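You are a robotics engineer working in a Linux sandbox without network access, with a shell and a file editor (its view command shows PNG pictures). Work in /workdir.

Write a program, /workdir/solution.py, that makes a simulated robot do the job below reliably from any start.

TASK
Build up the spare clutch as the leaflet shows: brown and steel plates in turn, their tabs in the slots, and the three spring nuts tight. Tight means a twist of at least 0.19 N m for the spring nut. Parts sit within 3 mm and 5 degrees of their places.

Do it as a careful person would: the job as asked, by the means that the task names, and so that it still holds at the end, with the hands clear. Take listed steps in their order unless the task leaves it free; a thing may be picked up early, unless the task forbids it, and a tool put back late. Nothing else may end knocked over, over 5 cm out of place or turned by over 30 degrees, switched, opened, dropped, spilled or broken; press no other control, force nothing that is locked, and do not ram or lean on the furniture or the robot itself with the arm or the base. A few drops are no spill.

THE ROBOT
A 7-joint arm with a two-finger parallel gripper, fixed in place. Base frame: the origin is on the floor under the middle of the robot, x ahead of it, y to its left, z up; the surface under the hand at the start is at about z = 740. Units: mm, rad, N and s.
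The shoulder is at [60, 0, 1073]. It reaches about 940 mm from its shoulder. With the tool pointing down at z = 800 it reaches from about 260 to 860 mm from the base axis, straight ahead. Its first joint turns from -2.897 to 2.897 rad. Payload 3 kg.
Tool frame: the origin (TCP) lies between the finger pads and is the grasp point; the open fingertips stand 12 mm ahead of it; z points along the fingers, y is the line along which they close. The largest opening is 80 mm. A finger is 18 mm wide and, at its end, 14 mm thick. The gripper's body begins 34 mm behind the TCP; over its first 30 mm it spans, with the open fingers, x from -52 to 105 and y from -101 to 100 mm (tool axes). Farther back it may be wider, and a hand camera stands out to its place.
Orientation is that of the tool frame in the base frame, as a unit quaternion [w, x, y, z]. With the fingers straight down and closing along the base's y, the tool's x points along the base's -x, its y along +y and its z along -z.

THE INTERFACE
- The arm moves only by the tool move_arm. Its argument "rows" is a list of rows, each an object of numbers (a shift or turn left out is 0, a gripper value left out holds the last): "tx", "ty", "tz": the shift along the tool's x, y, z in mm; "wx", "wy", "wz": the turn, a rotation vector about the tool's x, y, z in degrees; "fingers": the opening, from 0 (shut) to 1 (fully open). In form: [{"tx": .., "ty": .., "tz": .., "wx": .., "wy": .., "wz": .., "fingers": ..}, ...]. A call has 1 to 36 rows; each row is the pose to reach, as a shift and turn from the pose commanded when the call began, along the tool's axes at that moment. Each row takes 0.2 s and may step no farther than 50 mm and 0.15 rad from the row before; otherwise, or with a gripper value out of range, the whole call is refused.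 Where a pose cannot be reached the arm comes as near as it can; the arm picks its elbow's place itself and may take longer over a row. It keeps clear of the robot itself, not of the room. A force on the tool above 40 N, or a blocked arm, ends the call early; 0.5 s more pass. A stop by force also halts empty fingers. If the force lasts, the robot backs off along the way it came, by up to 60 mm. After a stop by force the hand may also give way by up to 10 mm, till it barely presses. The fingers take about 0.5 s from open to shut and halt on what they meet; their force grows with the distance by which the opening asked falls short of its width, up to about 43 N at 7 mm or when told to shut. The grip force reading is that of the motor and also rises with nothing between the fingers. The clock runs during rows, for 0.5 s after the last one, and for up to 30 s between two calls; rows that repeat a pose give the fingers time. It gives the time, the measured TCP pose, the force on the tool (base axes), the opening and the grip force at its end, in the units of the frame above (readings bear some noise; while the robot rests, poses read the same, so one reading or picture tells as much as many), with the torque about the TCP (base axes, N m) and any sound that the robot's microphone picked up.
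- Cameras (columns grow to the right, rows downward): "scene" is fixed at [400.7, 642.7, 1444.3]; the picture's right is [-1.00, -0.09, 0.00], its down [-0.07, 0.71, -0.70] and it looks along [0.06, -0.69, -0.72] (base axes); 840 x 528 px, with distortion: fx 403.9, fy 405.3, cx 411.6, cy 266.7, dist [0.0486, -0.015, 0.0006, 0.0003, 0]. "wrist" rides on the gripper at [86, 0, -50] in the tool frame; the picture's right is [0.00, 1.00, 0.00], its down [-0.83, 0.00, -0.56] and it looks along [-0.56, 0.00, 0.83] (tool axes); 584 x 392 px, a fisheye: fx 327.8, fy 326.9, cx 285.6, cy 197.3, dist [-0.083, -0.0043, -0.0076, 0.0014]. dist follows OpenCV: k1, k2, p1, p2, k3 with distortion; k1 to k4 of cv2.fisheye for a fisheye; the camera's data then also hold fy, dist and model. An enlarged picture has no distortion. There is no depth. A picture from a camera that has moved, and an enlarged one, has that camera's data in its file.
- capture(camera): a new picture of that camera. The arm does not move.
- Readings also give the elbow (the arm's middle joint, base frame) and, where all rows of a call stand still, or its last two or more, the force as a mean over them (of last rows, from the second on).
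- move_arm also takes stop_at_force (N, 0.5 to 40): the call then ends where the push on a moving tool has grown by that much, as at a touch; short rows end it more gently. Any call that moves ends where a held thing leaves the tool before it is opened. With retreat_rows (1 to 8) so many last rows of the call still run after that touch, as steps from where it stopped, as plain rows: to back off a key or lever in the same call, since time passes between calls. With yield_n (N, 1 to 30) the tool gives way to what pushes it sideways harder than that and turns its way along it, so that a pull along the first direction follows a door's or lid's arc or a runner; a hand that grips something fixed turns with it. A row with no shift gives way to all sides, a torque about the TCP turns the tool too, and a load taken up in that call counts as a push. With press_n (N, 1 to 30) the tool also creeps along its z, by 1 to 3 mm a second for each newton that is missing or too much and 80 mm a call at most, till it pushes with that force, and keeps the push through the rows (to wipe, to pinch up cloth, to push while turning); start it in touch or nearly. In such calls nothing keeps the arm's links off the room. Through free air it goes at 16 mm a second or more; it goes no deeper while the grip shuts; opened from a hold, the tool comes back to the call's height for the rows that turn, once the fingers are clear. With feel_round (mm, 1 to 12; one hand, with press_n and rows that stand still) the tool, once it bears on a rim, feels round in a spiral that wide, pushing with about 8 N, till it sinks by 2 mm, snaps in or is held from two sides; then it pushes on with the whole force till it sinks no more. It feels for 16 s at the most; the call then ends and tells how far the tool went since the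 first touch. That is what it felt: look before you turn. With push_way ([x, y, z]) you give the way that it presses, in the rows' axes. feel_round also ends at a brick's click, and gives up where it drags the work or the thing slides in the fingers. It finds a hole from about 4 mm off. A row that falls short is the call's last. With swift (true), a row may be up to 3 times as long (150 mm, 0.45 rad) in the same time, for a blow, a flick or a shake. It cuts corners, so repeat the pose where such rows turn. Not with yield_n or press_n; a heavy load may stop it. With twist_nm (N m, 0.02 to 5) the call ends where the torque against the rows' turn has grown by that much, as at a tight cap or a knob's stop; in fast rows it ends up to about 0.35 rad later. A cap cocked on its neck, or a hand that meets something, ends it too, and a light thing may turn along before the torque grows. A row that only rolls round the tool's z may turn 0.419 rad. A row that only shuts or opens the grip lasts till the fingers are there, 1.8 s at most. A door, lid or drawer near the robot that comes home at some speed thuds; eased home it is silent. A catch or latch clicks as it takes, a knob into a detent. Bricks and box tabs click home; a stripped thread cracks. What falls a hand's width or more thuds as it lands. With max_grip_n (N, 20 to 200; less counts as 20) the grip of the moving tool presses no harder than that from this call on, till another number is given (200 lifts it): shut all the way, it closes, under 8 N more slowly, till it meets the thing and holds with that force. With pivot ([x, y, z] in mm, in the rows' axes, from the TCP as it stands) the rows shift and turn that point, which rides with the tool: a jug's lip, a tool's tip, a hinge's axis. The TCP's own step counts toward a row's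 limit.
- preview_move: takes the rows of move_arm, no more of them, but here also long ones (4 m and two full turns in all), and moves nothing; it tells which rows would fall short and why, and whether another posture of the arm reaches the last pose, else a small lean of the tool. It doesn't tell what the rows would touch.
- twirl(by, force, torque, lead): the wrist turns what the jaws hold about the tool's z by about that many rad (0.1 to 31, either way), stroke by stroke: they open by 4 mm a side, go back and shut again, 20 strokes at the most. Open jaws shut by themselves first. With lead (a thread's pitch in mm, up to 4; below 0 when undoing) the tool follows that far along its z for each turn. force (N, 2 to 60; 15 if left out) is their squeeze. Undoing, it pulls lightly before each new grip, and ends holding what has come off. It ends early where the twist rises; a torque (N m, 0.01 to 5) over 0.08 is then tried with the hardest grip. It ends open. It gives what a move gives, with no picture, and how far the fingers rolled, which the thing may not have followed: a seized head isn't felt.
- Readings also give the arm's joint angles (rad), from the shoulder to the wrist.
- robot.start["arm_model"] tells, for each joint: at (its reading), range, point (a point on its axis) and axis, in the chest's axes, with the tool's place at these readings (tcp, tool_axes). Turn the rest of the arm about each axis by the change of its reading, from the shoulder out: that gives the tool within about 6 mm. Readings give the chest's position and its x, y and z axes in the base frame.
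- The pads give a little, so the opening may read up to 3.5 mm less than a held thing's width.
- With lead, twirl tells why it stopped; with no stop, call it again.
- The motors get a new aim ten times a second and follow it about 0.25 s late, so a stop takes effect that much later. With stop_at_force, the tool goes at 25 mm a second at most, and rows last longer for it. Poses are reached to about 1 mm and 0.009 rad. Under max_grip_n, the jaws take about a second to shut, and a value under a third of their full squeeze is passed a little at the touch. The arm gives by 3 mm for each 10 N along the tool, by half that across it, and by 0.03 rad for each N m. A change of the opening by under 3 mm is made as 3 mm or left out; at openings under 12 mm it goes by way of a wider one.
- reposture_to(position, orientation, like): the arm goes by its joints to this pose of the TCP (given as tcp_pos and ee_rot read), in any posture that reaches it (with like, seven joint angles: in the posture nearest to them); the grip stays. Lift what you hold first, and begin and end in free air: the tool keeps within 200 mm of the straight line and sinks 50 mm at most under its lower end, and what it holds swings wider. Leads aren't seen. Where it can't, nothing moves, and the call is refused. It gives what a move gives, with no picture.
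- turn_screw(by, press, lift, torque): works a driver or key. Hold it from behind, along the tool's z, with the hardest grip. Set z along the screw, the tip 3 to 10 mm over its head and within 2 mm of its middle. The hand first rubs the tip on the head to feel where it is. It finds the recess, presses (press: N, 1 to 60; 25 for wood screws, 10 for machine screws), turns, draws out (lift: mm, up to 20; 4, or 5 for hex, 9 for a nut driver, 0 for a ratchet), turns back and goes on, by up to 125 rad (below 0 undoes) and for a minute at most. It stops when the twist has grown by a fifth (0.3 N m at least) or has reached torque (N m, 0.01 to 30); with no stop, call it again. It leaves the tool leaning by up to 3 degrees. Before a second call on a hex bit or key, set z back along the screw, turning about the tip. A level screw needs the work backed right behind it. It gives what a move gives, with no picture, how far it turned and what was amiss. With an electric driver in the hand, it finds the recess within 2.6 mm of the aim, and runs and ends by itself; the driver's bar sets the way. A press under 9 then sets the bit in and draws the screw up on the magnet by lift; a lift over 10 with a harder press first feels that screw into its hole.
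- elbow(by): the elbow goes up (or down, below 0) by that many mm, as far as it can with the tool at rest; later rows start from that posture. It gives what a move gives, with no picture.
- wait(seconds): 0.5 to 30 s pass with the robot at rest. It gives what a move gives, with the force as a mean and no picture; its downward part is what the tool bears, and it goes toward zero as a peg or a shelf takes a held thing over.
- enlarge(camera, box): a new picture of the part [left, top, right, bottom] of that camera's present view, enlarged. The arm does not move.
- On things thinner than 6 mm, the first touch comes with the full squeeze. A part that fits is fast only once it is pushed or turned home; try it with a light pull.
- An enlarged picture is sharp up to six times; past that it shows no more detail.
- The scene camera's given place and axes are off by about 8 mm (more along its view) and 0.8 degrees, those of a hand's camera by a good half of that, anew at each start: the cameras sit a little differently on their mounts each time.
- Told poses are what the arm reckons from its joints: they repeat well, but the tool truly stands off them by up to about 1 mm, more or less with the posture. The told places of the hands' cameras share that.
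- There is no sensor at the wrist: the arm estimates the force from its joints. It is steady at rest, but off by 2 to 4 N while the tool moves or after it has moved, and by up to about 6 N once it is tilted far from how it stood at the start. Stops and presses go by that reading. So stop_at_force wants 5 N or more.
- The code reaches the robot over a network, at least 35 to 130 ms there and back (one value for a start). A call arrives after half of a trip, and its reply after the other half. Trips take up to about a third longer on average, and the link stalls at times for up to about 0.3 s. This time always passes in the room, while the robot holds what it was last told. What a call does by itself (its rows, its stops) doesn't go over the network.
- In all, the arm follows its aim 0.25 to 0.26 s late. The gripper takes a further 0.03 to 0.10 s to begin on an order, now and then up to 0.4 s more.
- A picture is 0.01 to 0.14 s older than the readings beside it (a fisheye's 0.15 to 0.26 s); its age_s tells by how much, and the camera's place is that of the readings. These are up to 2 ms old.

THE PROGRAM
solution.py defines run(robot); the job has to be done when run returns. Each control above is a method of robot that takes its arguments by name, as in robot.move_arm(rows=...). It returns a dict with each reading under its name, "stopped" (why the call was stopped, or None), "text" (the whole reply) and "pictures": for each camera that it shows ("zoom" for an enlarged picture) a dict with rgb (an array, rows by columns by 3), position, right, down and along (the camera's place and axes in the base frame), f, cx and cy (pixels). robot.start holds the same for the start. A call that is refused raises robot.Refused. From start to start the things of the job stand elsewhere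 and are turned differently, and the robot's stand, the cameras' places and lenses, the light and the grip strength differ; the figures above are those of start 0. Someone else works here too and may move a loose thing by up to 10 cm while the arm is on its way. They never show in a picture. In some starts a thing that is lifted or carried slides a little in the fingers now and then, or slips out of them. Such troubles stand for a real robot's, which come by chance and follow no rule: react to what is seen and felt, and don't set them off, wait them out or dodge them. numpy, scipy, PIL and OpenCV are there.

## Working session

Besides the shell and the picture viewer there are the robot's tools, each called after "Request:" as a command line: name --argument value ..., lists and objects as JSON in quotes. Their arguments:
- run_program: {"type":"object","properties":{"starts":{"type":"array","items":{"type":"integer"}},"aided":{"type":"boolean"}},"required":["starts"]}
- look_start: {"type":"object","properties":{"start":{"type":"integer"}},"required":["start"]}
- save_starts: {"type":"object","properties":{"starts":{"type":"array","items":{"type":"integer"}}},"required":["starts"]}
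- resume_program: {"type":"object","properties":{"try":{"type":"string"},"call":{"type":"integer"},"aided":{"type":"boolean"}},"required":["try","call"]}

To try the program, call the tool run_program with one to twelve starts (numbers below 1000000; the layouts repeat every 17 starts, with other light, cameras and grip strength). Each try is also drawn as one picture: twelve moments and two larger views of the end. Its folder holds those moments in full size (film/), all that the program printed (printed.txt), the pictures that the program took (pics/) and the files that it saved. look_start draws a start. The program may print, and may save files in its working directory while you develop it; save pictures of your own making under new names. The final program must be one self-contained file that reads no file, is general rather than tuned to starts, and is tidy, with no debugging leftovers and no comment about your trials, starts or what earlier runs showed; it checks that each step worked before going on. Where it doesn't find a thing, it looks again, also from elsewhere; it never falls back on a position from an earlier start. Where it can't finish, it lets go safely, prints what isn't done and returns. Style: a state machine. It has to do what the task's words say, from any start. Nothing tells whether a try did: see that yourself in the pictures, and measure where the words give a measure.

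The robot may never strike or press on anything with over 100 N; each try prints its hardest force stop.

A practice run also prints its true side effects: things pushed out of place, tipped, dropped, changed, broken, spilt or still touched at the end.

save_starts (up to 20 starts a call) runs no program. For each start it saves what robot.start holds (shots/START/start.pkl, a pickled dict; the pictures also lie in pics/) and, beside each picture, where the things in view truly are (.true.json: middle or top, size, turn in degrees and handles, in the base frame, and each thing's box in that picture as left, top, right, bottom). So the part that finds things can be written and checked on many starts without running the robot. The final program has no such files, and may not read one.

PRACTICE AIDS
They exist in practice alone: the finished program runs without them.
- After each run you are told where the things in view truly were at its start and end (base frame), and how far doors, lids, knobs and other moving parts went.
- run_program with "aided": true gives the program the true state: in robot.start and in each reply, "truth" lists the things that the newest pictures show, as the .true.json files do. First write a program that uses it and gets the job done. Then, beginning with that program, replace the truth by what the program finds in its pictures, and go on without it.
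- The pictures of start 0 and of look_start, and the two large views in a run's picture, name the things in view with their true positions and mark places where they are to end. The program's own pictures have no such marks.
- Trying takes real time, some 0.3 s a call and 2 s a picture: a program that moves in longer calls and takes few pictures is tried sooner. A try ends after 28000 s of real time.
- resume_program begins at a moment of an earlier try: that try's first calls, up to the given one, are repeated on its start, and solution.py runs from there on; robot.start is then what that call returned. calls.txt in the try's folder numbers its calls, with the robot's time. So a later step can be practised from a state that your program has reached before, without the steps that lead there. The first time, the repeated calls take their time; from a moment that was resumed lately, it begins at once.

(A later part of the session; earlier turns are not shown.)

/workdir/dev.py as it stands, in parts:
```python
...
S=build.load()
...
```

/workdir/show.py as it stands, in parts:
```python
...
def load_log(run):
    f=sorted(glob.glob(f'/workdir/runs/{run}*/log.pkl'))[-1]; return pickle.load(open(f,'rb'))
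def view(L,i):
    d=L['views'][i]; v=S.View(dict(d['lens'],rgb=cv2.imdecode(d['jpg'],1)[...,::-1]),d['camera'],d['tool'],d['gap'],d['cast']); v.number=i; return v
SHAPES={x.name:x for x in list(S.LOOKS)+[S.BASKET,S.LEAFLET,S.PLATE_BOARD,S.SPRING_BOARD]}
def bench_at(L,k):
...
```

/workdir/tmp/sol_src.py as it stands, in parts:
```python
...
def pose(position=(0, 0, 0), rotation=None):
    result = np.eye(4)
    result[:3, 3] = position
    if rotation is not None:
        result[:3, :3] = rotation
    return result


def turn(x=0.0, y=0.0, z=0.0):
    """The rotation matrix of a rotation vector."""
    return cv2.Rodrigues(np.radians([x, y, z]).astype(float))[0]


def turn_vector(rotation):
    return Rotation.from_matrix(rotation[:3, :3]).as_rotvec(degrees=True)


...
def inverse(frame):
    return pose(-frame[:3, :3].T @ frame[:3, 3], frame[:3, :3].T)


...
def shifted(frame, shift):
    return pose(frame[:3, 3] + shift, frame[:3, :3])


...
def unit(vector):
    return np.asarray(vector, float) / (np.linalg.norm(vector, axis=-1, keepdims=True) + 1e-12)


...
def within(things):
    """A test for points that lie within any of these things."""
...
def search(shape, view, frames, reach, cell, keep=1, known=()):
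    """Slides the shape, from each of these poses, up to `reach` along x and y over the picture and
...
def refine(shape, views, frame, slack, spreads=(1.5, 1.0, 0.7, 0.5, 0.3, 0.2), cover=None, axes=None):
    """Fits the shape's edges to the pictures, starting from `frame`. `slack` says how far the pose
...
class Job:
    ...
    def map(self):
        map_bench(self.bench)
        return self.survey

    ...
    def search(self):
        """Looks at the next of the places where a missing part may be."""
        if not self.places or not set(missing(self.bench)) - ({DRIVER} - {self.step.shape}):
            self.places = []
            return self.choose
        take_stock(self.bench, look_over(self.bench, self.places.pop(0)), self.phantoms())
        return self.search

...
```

View /workdir/tmp/m.png

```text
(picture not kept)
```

```bash
cd /workdir; cat src/40_vision.py
```

```text
# ----------------------------------------------------------------------------------------------
# Pictures
# ----------------------------------------------------------------------------------------------

# Colours as (log red/green, log blue/green) under neutral light.
GREEN, WOOD, BLUE = (-0.34, -0.18), (0.17, -0.35), (-0.31, 0.29)


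def camera_pose(picture):
    axes = np.array([picture["right"], picture["down"], picture["along"]]).T
    return pose(picture["position"], Rotation.from_matrix(axes).as_matrix())


def lens_project(lens, local):
    """The pixels of points given in the camera's own frame."""
    k = lens.get("dist")
    if lens.get("model") == "fisheye":
        radius = np.hypot(local[..., 0], local[..., 1]) + 1e-9
        angle = np.arctan2(radius, local[..., 2])
        scale = angle * np.polyval([k[3], k[2], k[1], k[0], 1.0], angle ** 2) / radius
    else:
        scale = 1.0 / np.maximum(local[..., 2], 1e-3)
        if k is not None:
            square = np.minimum((local[..., 0] ** 2 + local[..., 1] ** 2) * scale ** 2, 3.0)
            scale = scale * (1.0 + k[0] * square + k[1] * square ** 2)
    return local[..., :2] * scale[..., None] * (lens["f"], lens.get("fy", lens["f"])) + (lens["cx"], lens["cy"])


def sample(image, pixels):
    pixels = np.clip(pixels, -1e4, 1e4).astype(np.float32)
    return cv2.remap(image, pixels[..., 0], pixels[..., 1], cv2.INTER_LINEAR, borderMode=cv2.BORDER_REPLICATE)


def chroma(rgb):
    logs = np.log(rgb + 4.0)
    return np.stack([logs[..., 0] - logs[..., 1], logs[..., 2] - logs[..., 1]], axis=-1)


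def likeness(colours, colour, spread=0.12):
    return np.exp(-0.5 * (((colours - colour) / spread) ** 2).sum(axis=-1))


def hand_hides(local, gap):
    """Which of these points, given in the tool's frame, lie within the fingers or the hand."""
    x, y, z = abs(local[..., 0]), abs(local[..., 1]) - gap / 2, local[..., 2]
    flare = np.clip(-6.0 - z, 0.0, 19.0) * 0.65
    finger = (x < 9.6 + flare / 7) & (y > -1.6) & (y < 14.8 + flare) & (z < FINGERTIP + 0.5)
    return finger | (x < 25) & (z < -33)


class Grid:
    """A square of cells on a level plane; columns run along x and rows along y."""

    def __init__(self, centre, half, cell):
        self.cell, self.z = cell, centre[2]
        self.count = 2 * math.ceil(half / cell) + 1
        self.corner = np.array(centre[:2], float) - cell * (self.count // 2)

    def point(self, column, row):
        return np.stack(np.broadcast_arrays(self.corner[0] + self.cell * column, self.corner[1] + self.cell * row,
                                            self.z), axis=-1)

    def points(self):
        return self.point(*np.meshgrid(np.arange(self.count), np.arange(self.count)))


class View:
    """A picture with the camera's pose, and for the hand's camera the tool's pose and opening."""

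    def __init__(self, picture, camera, tool=None, gap=None, cast=(0.0, 0.0)):
        self.lens = {key: value for key, value in picture.items() if key != "rgb"}
        self.rgb = np.asarray(picture["rgb"], np.float32)
        self.camera, self.tool, self.gap, self.cast = camera, tool, gap, np.array(cast)
        self.tones = cv2.GaussianBlur(16.0 * np.sqrt(self.rgb), (0, 0), 0.7)
        grain = np.median(np.linalg.norm(self.tones[::3, 2::3] - self.tones[::3, 1:-1:3], axis=-1))
        self.contrast = max(4.0, 2.5 * grain)

    def redness(self):
        red = chroma(cv2.GaussianBlur(self.rgb, (0, 0), 0.7))[..., 0] - np.float32(self.cast[0])
        return 30.0 * np.tanh((cv2.GaussianBlur(red, (0, 0), 0.7)[..., None] - 0.58) / 0.12) * np.ones(3, np.float32)

    @property
    def eye(self):
        return self.camera[:3, 3]

    def project(self, points):
        return lens_project(self.lens, (points - self.eye) @ self.camera[:3, :3])

    def pixels_per_mm(self, point):
        local = (point - self.eye) @ self.camera[:3, :3]
        return self.lens["f"] / math.sqrt(abs(local[2]) * np.linalg.norm(local))

    def shows(self, points, margin=4):
        """Which points lie within the picture and not behind the hand."""
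        height, width = self.rgb.shape[:2]
        pixels = self.project(points)
        shown = (pixels > margin).all(axis=-1) & (pixels < (width - 1 - margin, height - 1 - margin)).all(axis=-1)
        shown &= (points - self.eye) @ self.camera[:3, 2] > 1.0
        if self.tool is not None:
            eye = apply(inverse(self.tool), self.eye)
            ray = apply(inverse(self.tool), points) - eye
            for x in (9.5, 5.0, 0.0, -5.0, -9.5):
                share = (x - eye[0]) / np.minimum(ray[..., 0], -1e-6)
                shown &= (share > 1.0) | ~hand_hides(eye + ray * share[..., None], self.gap)
        return shown

    def flatten(self, image, grid):
        """The image as it falls on the grid's plane, and which cells the picture shows."""
        points = grid.points()
        blur = 0.45 * grid.cell * self.pixels_per_mm(points[grid.count // 2, grid.count // 2])
        if blur > 0.6:
            image = cv2.GaussianBlur(image, (0, 0), blur)
        return sample(image, self.project(points)), self.shows(points)

    def covered(self, grid, points, margin):
        """The cells of the grid that lie, to within the margin, behind one of these points."""
        mask = np.zeros((grid.count, grid.count), np.uint8)
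        cells = np.rint((self.onto_plane(points, grid.z)[:, :2] - grid.corner) / grid.cell).astype(int)
        cells = cells[((cells >= 0) & (cells < grid.count)).all(axis=1)]
        mask[cells[:, 1], cells[:, 0]] = 1
        return cv2.dilate(mask, np.ones((3, 3)), iterations=round(margin / grid.cell)) > 0

    def colours(self, grid):
        rgb, shown = self.flatten(self.rgb, grid)
        return chroma(rgb) - self.cast, shown

    def colours_at(self, points):
        return chroma(sample(cv2.blur(self.rgb, (3, 3)), self.project(points)[None])[0]) - self.cast

    def middle(self, z):
        """The point at this height that lies in the middle of the picture."""
        height, width = self.rgb.shape[:2]
        ray = ((width / 2 - self.lens["cx"]) / self.lens["f"], (height / 2 - self.lens["cy"]) / self.lens["f"], 1.0)
        return self.onto_plane(apply(self.camera, ray), z)

    def onto_plane(self, points, z):
        rays = points - self.eye
        return self.eye + rays * ((z - self.eye[2]) / rays[..., 2:])

    def balance(self):
        """Takes the colour cast from the green of the table."""
        colours = chroma(cv2.blur(self.rgb, (5, 5))[::3, ::3]).reshape(-1, 2)
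        green = np.array(GREEN) + (0.05, -0.08)
        for reach in (0.2, 0.14, 0.1, 0.07):
            near = np.linalg.norm(colours - green, axis=1) < reach
            if near.sum() < 300:
                return
            green = np.median(colours[near], axis=0)
        self.cast = green - GREEN


def visible_edges(shape, frame, view, cover=None):
    """The points and directions of the edges that the view shows of a shape at this pose.
    `cover` tells which points of the room lie within other things that may hide it."""
    edges = shape.seen_from(apply(inverse(frame), view.eye))
    points, directions = apply(frame, edges[:, :3]), edges[:, 3:] @ frame[:3, :3].T
    shown = view.shows(points)
    if cover is not None:
        steps = np.r_[0.8, 1.5, np.arange(2.5, min(125.0, 0.7 * math.dist(view.eye, frame[:3, 3])), 1.5)]
        shown &= ~cover(points[:, None] + unit(view.eye - points)[:, None] * steps[:, None]).any(axis=1)
    return points[shown], directions[shown]


def search(shape, view, frames, reach, cell, keep=1, known=()):
    """Slides the shape, from each of these poses, up to `reach` along x and y over the picture and
    scores how well the picture's edges, but for those of the `known` things, run along the shape's.
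    Gives the best (score, pose) pairs."""
    centre = frames[0][:3, 3]
    half = math.ceil(1.3 * shape.radius / cell) + 2
    grid = Grid(centre, reach + half * cell, cell)
    tones, shown = view.flatten(shape.tones(view), grid)
    for thing in known:
        points, directions = visible_edges(thing.shape, thing.frame, view)
        shown &= ~view.covered(grid, np.vstack([points + step * directions for step in np.arange(-2, 2.1, 0.5)]), cell)
    dx, dy = cv2.Sobel(tones, -1, 1, 0, scale=0.25), cv2.Sobel(tones, -1, 0, 1, scale=0.25)
    energy = (dx * dx + dy * dy).sum(axis=-1) + (1.5 * view.contrast) ** 2
    field = np.dstack([(dy * dy - dx * dx).sum(axis=-1), -2 * (dx * dy).sum(axis=-1)]) / energy[..., None]
    field = cv2.GaussianBlur((field * shown[..., None]).astype(np.float32), (0, 0), 0.7)
    found = []
    for frame in frames:
        edges = shape.seen_from(apply(inverse(frame), view.eye))
        points = apply(frame, edges[:, :3])
        flat = view.onto_plane(points, grid.z)
        along = view.onto_plane(points + 0.1 * edges[:, 3:] @ frame[:3, :3].T, grid.z) - flat
        double = 2 * np.arctan2(along[:, 1], along[:, 0])
        cells = np.clip(np.round((flat - centre)[:, :2] / cell).astype(int) + half, 0, 2 * half)
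        template = np.zeros((2 * half + 1, 2 * half + 1, 2), np.float32)
        np.add.at(template, (cells[:, 1], cells[:, 0]), np.c_[np.cos(double), np.sin(double)] / len(cells))
        scores = cv2.matchTemplate(field, template, cv2.TM_CCORR)
        row, column = np.unravel_index(scores.argmax(), scores.shape)
        found.append((float(scores.max()), shifted(frame, grid.point(column + half, row + half) - centre)))
    return sorted(found, key=lambda pair: -pair[0])[:keep]


def nearest_edges(view, tones, points, directions, spread):
    """For each edge sample, the picture's edge next to it: its offset along the sample's normal in
    pixels, how clear it is (0 to 1), and the normals."""
    pixels = view.project(points)
    along = unit(view.project(points + 0.1 * directions) - pixels)
    normals = np.c_[-along[:, 1], along[:, 0]]
    offsets = np.arange(-int(2.5 * spread) - 3, int(2.5 * spread) + 3.1, 0.5)
    across = pixels[:, None] + normals[:, None] * offsets[:, None]
    profile = sum(sample(tones, across + along[:, None] * step) for step in (-2, -1, 0, 1, 2)) / 5
    slope = np.linalg.norm(profile[:, 2:] - profile[:, :-2], axis=2)
    before, peak, after, offsets = slope[:, :-2], slope[:, 1:-1], slope[:, 2:], offsets[2:-2]
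    merit = (peak >= before) * (peak > after) * peak ** 2 / (peak ** 2 + view.contrast ** 2)
    merit = merit * np.exp(-0.5 * (offsets / spread) ** 2)
    best = np.arange(len(points)), merit.argmax(axis=1)
    bend = np.minimum(before[best] - 2 * peak[best] + after[best], -1e-6)
    return offsets[best[1]] + np.clip(0.25 * (before[best] - after[best]) / bend, -0.5, 0.5), merit[best], normals


def refine(shape, views, frame, slack, spreads=(1.5, 1.0, 0.7, 0.5, 0.3, 0.2), cover=None, axes=None):
    """Fits the shape's edges to the pictures, starting from `frame`. `slack` says how far the pose
    is expected to be off, along and about `axes` (the base's, if not given); `spreads` how far from
    each edge to look, round by round. Gives the pose and the share of edges that were found."""
    axes = np.eye(3) if axes is None else axes
    total, quality = np.zeros(6), 0.0
    for index, spread in enumerate(list(spreads) + [spreads[-1]]):
        if index % 3 == 0:
            local = [(apply(inverse(frame), points), directions @ frame[:3, :3])
                     for points, directions in (visible_edges(shape, frame, view, cover) for view in views)]
        normal_matrix = np.diag(1.0 / np.square(slack))
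        gradient, merits = -normal_matrix @ total, []
        for view, (points, directions) in zip(views, local):
            if len(points) < 8:
                continue
            points = apply(frame, points)
            pixels = max(1.0, spread * view.pixels_per_mm(frame[:3, 3]))
            offsets, merit, normals = nearest_edges(view, shape.tones(view), points, directions @ frame[:3, :3].T, pixels)
            slopes = np.stack([((view.project(points + 0.01 * axis) - view.project(points)) * normals).sum(axis=1)
                               for axis in axes.T], axis=1) / 0.01
            jacobian = np.c_[slopes, np.radians(np.cross((points - frame[:3, 3]) @ axes, slopes))]
            weights = merit / (2.0 + 0.5 * pixels) ** 2
            normal_matrix += jacobian.T @ (jacobian * weights[:, None])
            gradient += jacobian.T @ (offsets * weights)
            merits.append(merit)
        if not merits:
            return frame, 0.0
        step = np.linalg.solve(normal_matrix, gradient)
        total += step
        frame = pose(frame[:3, 3] + axes @ step[:3], turn(*(axes @ step[3:])) @ frame[:3, :3])
        quality = float(np.concatenate(merits).mean())
    return frame, quality


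class Eye:
    """The hand's camera and its pose on the tool."""

    def __init__(self, robot, arm):
        self.robot, self.arm = robot, arm
        picture = robot.start["pictures"]["wrist"]
        self.lens = {key: value for key, value in picture.items() if key != "rgb"}
        self.size = np.array(picture["rgb"].shape[1::-1])
        self.mount = inverse(arm.pose) @ camera_pose(picture)
        self.cast = np.zeros(2)

    def view_of(self, picture):
        return View(picture, self.arm.pose @ self.mount, self.arm.pose, self.arm.gap, self.cast)

    def whole(self):
        return self.view_of(self.robot.capture(camera="wrist")["pictures"]["wrist"])

    def zoom(self, centre, radius):
        """An enlarged picture of the ball of this radius about a point."""
        local = apply(inverse(self.arm.pose @ self.mount), centre)
        middle = np.clip(lens_project(self.lens, local), 20, self.size - 20)
        half = max(48.0, self.lens["f"] * math.atan(radius / np.linalg.norm(local)))
        box = np.r_[np.maximum(middle - half, 0), np.minimum(middle + half, self.size - 1)]
        reply = self.robot.enlarge(camera="wrist", box=[int(round(value)) for value in box])
        return self.view_of(reply["pictures"]["zoom"])

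    def aimed_at(self, point, distance, yaw, pitch=0.0, rise=0.0):
        """The tool pose at which the camera sees the point from that far, `rise` degrees above the
        middle of its picture."""
        rotation = hand_rotation(yaw, pitch)
        ray = rotation @ self.mount[:3, :3] @ turn(x=rise) @ UP
        return pose(point - distance * ray - rotation @ self.mount[:3, 3], rotation)
```

```bash
cd /workdir; cat > t29.py <<'EOF'
from show import *
import sys
L=load_log(sys.argv[1])
for k in map(int,sys.argv[2:]):
    tag,nums,name,frame,q,pts=L['fits'][k]; v=view(L,nums[0]); shape=SHAPES[name]
    axes=v.tool[:3,:3]; pad=v.tool@S.pose(6*S.UP)
    print('fit',k,name,'q %.2f'%q,'hold',(S.inverse(v.tool)@frame)[:3,3].round(2))
    res=[]
    for swing in range(-16,17,4):
        g=S.pose(frame[:3,3],S.turn(*(swing*axes[:,1]))@frame[:3,:3])
        g=S.search(shape,v,[g],3,0.3)[0][1]
        f,m=S.refine(shape,[v],g,(2,1,2,1,6,1),axes=axes)
        f2,m2=S.refine(shape,[v],g,(2,1,2,1,1,1),(0.7,0.5,0.3,0.2,0.15),axes=axes)
        print('  ',swing,'q %.2f'%m,(axes.T@(f-frame)[:3,3]).round(2),(axes.T@S.turn_vector(f@S.inverse(frame))).round(1),'| q %.2f'%m2,(axes.T@(f2-frame)[:3,3]).round(2),(axes.T@S.turn_vector(f2@S.inverse(frame))).round(1))
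EOF
python3 t29.py 044_start104 104 107 114; python3 t29.py 044_start113 124 127
```

```text
fit 104 nut q 0.65 hold [ 1.86 -0.14 15.89]
   -16 q 0.80 [-3.58  0.14  1.8 ] [ 0.1 -8.7 -0. ] | q 0.52 [-1.49 -0.09 -0.81] [ -0.2 -15.6   0.3]
   -12 q 0.64 [-2.1   0.04  0.34] [  0.  -11.3   0.1] | q 0.59 [-1.48  0.06 -0.23] [ -0.  -12.1  -0. ]
   -8 q 0.80 [-3.01  0.13  1.49] [ 0.1 -8.3 -0.1] | q 0.77 [-2.86  0.14  1.42] [ 0.1 -8.2 -0.1]
   -4 q 0.63 [-0.21  0.05  0.12] [ 0.  -0.3  0. ] | q 0.57 [-1.89  0.11  1.02] [-0.  -3.9 -0. ]
   0 q 0.64 [ 0.11  0.05 -0.06] [ 0.   0.1 -0.1] | q 0.56 [ 0.22  0.09 -0.15] [ 0.1  0.1 -0.1]
   4 q 0.55 [0.4  0.05 0.05] [ 0.1  1.9 -0.1] | q 0.46 [0.69 0.03 0.07] [-0.   3.4 -0. ]
   8 q 0.37 [0.35 1.97 0.39] [-0.4  4.2  0. ] | q 0.34 [ 1.76  2.25 -0.53] [-0.2  8.  -0. ]
   12 q 0.37 [0.17 2.17 0.4 ] [ 0.1  9.6 -0.1] | q 0.35 [ 1.67  2.39 -0.57] [-0.3 12.   0.1]
   16 q 0.39 [ 2.76  1.39 -1.53] [-0.1 16.9  0.1] | q 0.32 [ 2.66  1.69 -1.14] [-0.1 15.6  0.1]
fit 107 nut q 0.63 hold [ 1.78 -0.11 15.97]
   -16 q 0.66 [-0.82  0.02 -0.91] [ -0.1 -13.4  -0.1] | q 0.53 [-0.93  0.13 -1.21] [  0.1 -15.6  -0.1]
   -12 q 0.70 [-2.46  0.04  0.93] [ 0.  -9.6 -0.1] | q 0.63 [-1.74  0.    0.07] [  0.  -11.7  -0. ]
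   -8 q 0.79 [-2.49  0.07  1.18] [ 0.1 -8.3 -0.2] | q 0.74 [-2.43  0.07  1.16] [ 0.1 -8.2 -0.2]
   -4 q 0.63 [-0.04  0.    0.03] [-0. -0.  0.] | q 0.53 [-1.61  0.07  0.83] [ 0.3 -4.1 -0.2]
   0 q 0.62 [ 0.21 -0.02 -0.13] [ 0.1  0.2 -0. ] | q 0.57 [ 0.13 -0.   -0.09] [-0.   0.1 -0. ]
   4 q 0.50 [ 0.3  -0.    0.13] [-0.   2.2 -0. ] | q 0.45 [ 0.81 -0.03 -0.13] [-0.1  3.1  0. ]
   8 q 0.38 [0.48 1.54 0.43] [-0.2  5.   0. ] | q 0.33 [ 0.97  2.   -0.  ] [-0.1  8.1  0.1]
   12 q 0.41 [ 1.16  2.18 -0.29] [-0.2 11.5 -0.1] | q 0.36 [ 1.83  2.28 -0.71] [-0.1 11.8  0.1]
   16 q 0.41 [ 1.96  2.55 -1.08] [-0.2 15.5  0.1] | q 0.38 [ 2.09  2.54 -1.05] [-0.1 15.9  0. ]
fit 114 nut q 0.86 hold [ 0.02 -0.05 15.8 ]
   -16 q 0.56 [-3.13 -0.    1.19] [ -0.3 -10.3   0.2] | q 0.44 [-2.85 -0.01  0.29] [ -0.1 -15.6   0. ]
   -12 q 0.84 [-0.79  0.03  0.43] [ 0.1 -0.4 -0.1] | q 0.52 [-2.98  0.06  0.93] [  0.  -11.8  -0.2]
   -8 q 0.85 [-0.68  0.02  0.37] [ 0.1 -0.3 -0.1] | q 0.53 [-2.34  0.06  0.89] [ 0.1 -7.8 -0. ]
   -4 q 0.85 [-0.57  0.03  0.31] [ 0.1 -0.2 -0.1] | q 0.64 [-1.06  0.03  0.43] [ 0.1 -2.  -0.1]
   0 q 0.85 [-0.43  0.02  0.25] [ 0.1 -0.1 -0.1] | q 0.83 [-0.34  0.01  0.2 ] [ 0.2 -0.  -0.1]
   4 q 0.86 [-0.21  0.02  0.13] [ 0.1  0.1 -0.1] | q 0.64 [ 0.49 -0.   -0.13] [ 0.2  2.6 -0.1]
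   8 q 0.67 [ 2.41 -0.08 -1.18] [ 0.1  7.1 -0.1] | q 0.63 [ 2.79 -0.11 -1.39] [-0.1  7.9 -0. ]
   12 q 0.58 [-1.37 -0.01  0.9 ] [0.1 7.3 0. ] | q 0.33 [-0.3  -0.32  0.22] [-0.1 12.   0.1]
   16 q 0.56 [ 3.38  0.38 -0.86] [-0.1 13.1 -0. ] | q 0.40 [ 3.69  0.89 -0.6 ] [ 0.  15.6 -0.1]
fit 124 nut q 0.72 hold [ 8.64 -0.33 19.44]
   -16 q 0.46 [-0.05 -0.72  0.37] [-1.  -6.4  0.6] | q 0.27 [-1.21 -1.56  1.11] [  0.1 -15.6  -0. ]
   -12 q 0.47 [ 0.49 -0.54 -0.22] [-1.2 -2.7  0.7] | q 0.33 [-1.95 -1.57  1.46] [  0.2 -11.8  -0.1]
   -8 q 0.68 [ 0.02 -0.17 -0.01] [-0.1 -0.   0. ] | q 0.33 [-0.52 -1.41  0.43] [-0.2 -7.9  0.2]
   -4 q 0.49 [ 2.42 -0.58 -1.82] [-1.  -0.5  0.5] | q 0.32 [ 2.44 -1.78 -1.73] [-0.3 -3.7  0.3]
   0 q 0.72 [-0.18 -0.    0.15] [ 0.1 -0.1  0.1] | q 0.70 [-0.13 -0.04  0.1 ] [ 0.1 -0.1  0.1]
   4 q 0.73 [-0.09 -0.    0.07] [ 0.1 -0.   0.1] | q 0.57 [ 0.46 -0.03 -0.29] [0.1 3.2 0. ]
   8 q 0.55 [-1.87  0.27  1.14] [ 0.8  6.8 -0.3] | q 0.50 [-2.97  0.12  1.95] [-0.1  7.7  0.1]
   12 q 0.38 [ 0.77 -0.41  0.45] [ 0.1 11.6 -0.3] | q 0.34 [-0.55 -1.72  0.49] [-0.  12.2  0.1]
   16 q 0.45 [ 0.44 -1.1  -0.01] [-1.  13.8  0.8] | q 0.46 [ 0.45 -1.93 -0.08] [-0.5 15.7  0.3]
fit 127 nut q 0.69 hold [ 9.   -0.39 19.31]
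   -16 q 0.44 [-0.99  0.2   1.17] [ 0.5 -7.6 -0.3] | q 0.32 [-3.34  0.23  2.32] [  0.  -15.7   0. ]
   -12 q 0.47 [ 0.35  0.43 -0.13] [ 1.1 -2.4 -0.4] | q 0.34 [-2.16  0.22  1.82] [  0.  -11.4   0.2]
   -8 q 0.51 [ 3.62  0.31 -2.68] [ 0.4 -3.1  0.1] | q 0.40 [ 1.14  0.38 -0.65] [ 0.7 -7.1 -0.1]
   -4 q 0.69 [-0.36  0.01  0.29] [ 0.1 -0.2  0.1] | q 0.58 [-0.94 -0.    0.69] [ 0.1 -1.6  0.1]
   0 q 0.69 [-0.19  0.01  0.15] [ 0.1 -0.1  0.1] | q 0.66 [-0.11 -0.01  0.08] [ 0.1 -0.1  0.1]
   4 q 0.67 [-0.46  0.05  0.38] [ 0.4  0.6 -0.1] | q 0.58 [ 0.69 -0.04 -0.47] [0.2 3.3 0. ]
   8 q 0.59 [ 3.76  0.52 -2.3 ] [ 0.4  8.6 -0.4] | q 0.58 [ 3.37  0.59 -2.07] [ 0.1  7.8 -0.3]
   12 q 0.51 [-1.19  0.12  0.66] [ 0.4  7.2 -0.1] | q 0.34 [-1.4   0.15  0.95] [ 0.2 11.6  0. ]
   16 q 0.53 [-0.69  0.12  0.86] [ 0.2 13.6  0.1] | q 0.46 [ 0.24  0.03 -0.02] [-0.1 15.1  0.3]
```

```bash
cd /workdir; cat > t30.py <<'EOF'
from show import *
import sys
L=load_log(sys.argv[1]); b,_=bench_at(L,int(sys.argv[2])); v=view(L,int(sys.argv[3]))
shape=b.held.shape; expected=v.tool@b.held.frame; axes=v.tool[:3,:3]; cover=S.within([b.basket]); slack=(2,1,2,1,6,1)
def rep(t,f,m): print(t,'q %.2f'%m,(axes.T@(f-expected)[:3,3]).round(2),(axes.T@S.turn_vector(f@S.inverse(expected))).round(1))
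rep('first',*S.refine(shape,[v],expected,slack,cover=cover,axes=axes))
pad=v.tool@S.pose(6*S.UP)
frames=[pad@S.pose((0,0,slide),S.turn(y=swing))@S.inverse(pad)@expected for slide in (0,-4,4,8) for swing in (0,-8,8,-16,16,-26,26,-38,38)]
for sc,g in S.search(shape,v,frames,12,0.4,10):
    rep('   guess %.2f'%sc,g,0); rep('      ->',*S.refine(shape,[v],g,slack,cover=cover,axes=axes))
ray=S.unit(expected[:3,3]-v.eye); across=np.cross(axes[:,1],ray)
for d in np.arange(-5,5.1,1.0):
    rep('across %.1f'%d,*S.refine(shape,[v],S.shifted(expected,d*across),slack,(0.7,0.5,0.3,0.2),cover=cover,axes=axes))
EOF
python3 t30.py 044_start104 100 130
```

```text
first q 0.66 [ 1.67 -0.1   0.33] [-0.   7.7  0.1]
   guess 0.30 q 0.00 [6.6  4.82 1.94] [ 0. 38. -0.]
      -> q 0.58 [5.76 5.21 2.67] [-0.3 39.1 -0.2]
   guess 0.28 q 0.00 [11.42  4.16 -2.07] [ 0. 38. -0.]
      -> q 0.50 [11.    4.69 -1.5 ] [ 0.1 38.9 -0.3]
   guess 0.25 q 0.00 [1.57 3.45 5.96] [ 0. 38. -0.]
      -> q 0.42 [1.94 2.69 5.71] [ 0.6 36.9 -0.2]
   guess 0.25 q 0.00 [-2.83  0.04  3.92] [ 0.  8. -0.]
      -> q 0.69 [-3.48  0.13  4.38] [ 0.   6.1 -0.1]
   guess 0.22 q 0.00 [-5.44  0.01  4.02] [-0.  0. -0.]
      -> q 0.69 [-5.54  0.14  4.16] [-0.  -2.2  0.1]
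   guess 0.20 q 0.00 [16.69  6.3  -6.09] [ 0. 38. -0.]
      -> q 0.43 [15.99  6.61 -5.4 ] [ 0.  39.7  0.3]
   guess 0.18 q 0.00 [10.   2.4 -1. ] [-0. 26.  0.]
      -> q 0.41 [ 9.66  2.12 -0.82] [-0.2 27.4 -0. ]
   guess 0.18 q 0.00 [ 4.43 -0.11 -4.4 ] [  0. -16.  -0.]
      -> q 0.59 [ 3.57 -0.18 -3.38] [ -0.1 -10.   -0. ]
   guess 0.18 q 0.00 [-13.75   0.5    7.94] [-0. -8. -0.]
      -> q 0.73 [-11.59   0.37   7.45] [-0.1 -5.1  0.1]
   guess 0.18 q 0.00 [-2.74  0.49  7.05] [-0. 26.  0.]
      -> q 0.53 [-3.71  0.22  7.81] [ 0.3 24.5 -0.2]
across -5.0 q 0.35 [-2.64  0.12 -4.5 ] [ 0.1 -2.2  0. ]
across -4.0 q 0.35 [-2.55  0.09 -3.03] [ 0.2 -0.5  0. ]
across -3.0 q 0.40 [-1.25  0.07 -2.41] [ 0.3  2.2 -0.1]
across -2.0 q 0.42 [-1.24  0.   -1.82] [ 0.2 -0.6  0. ]
across -1.0 q 0.40 [-0.28  0.01 -1.21] [ 0.1 -2.7 -0.2]
across 0.0 q 0.61 [ 3.11 -0.14 -1.63] [-0.1  2.6  0. ]
across 1.0 q 0.83 [-0.76  0.    1.55] [ 0.  0. -0.]
across 2.0 q 0.53 [-0.01 -0.    2.34] [-0.1 -0.3 -0.1]
across 3.0 q 0.36 [ 1.   -0.05  2.38] [-0.  -3.3 -0. ]
across 4.0 q 0.34 [2.04 0.03 3.79] [-0.2  0.9 -0.1]
across 5.0 q 0.36 [ 2.35 -0.03  4.67] [-0.2  0.   0. ]
```

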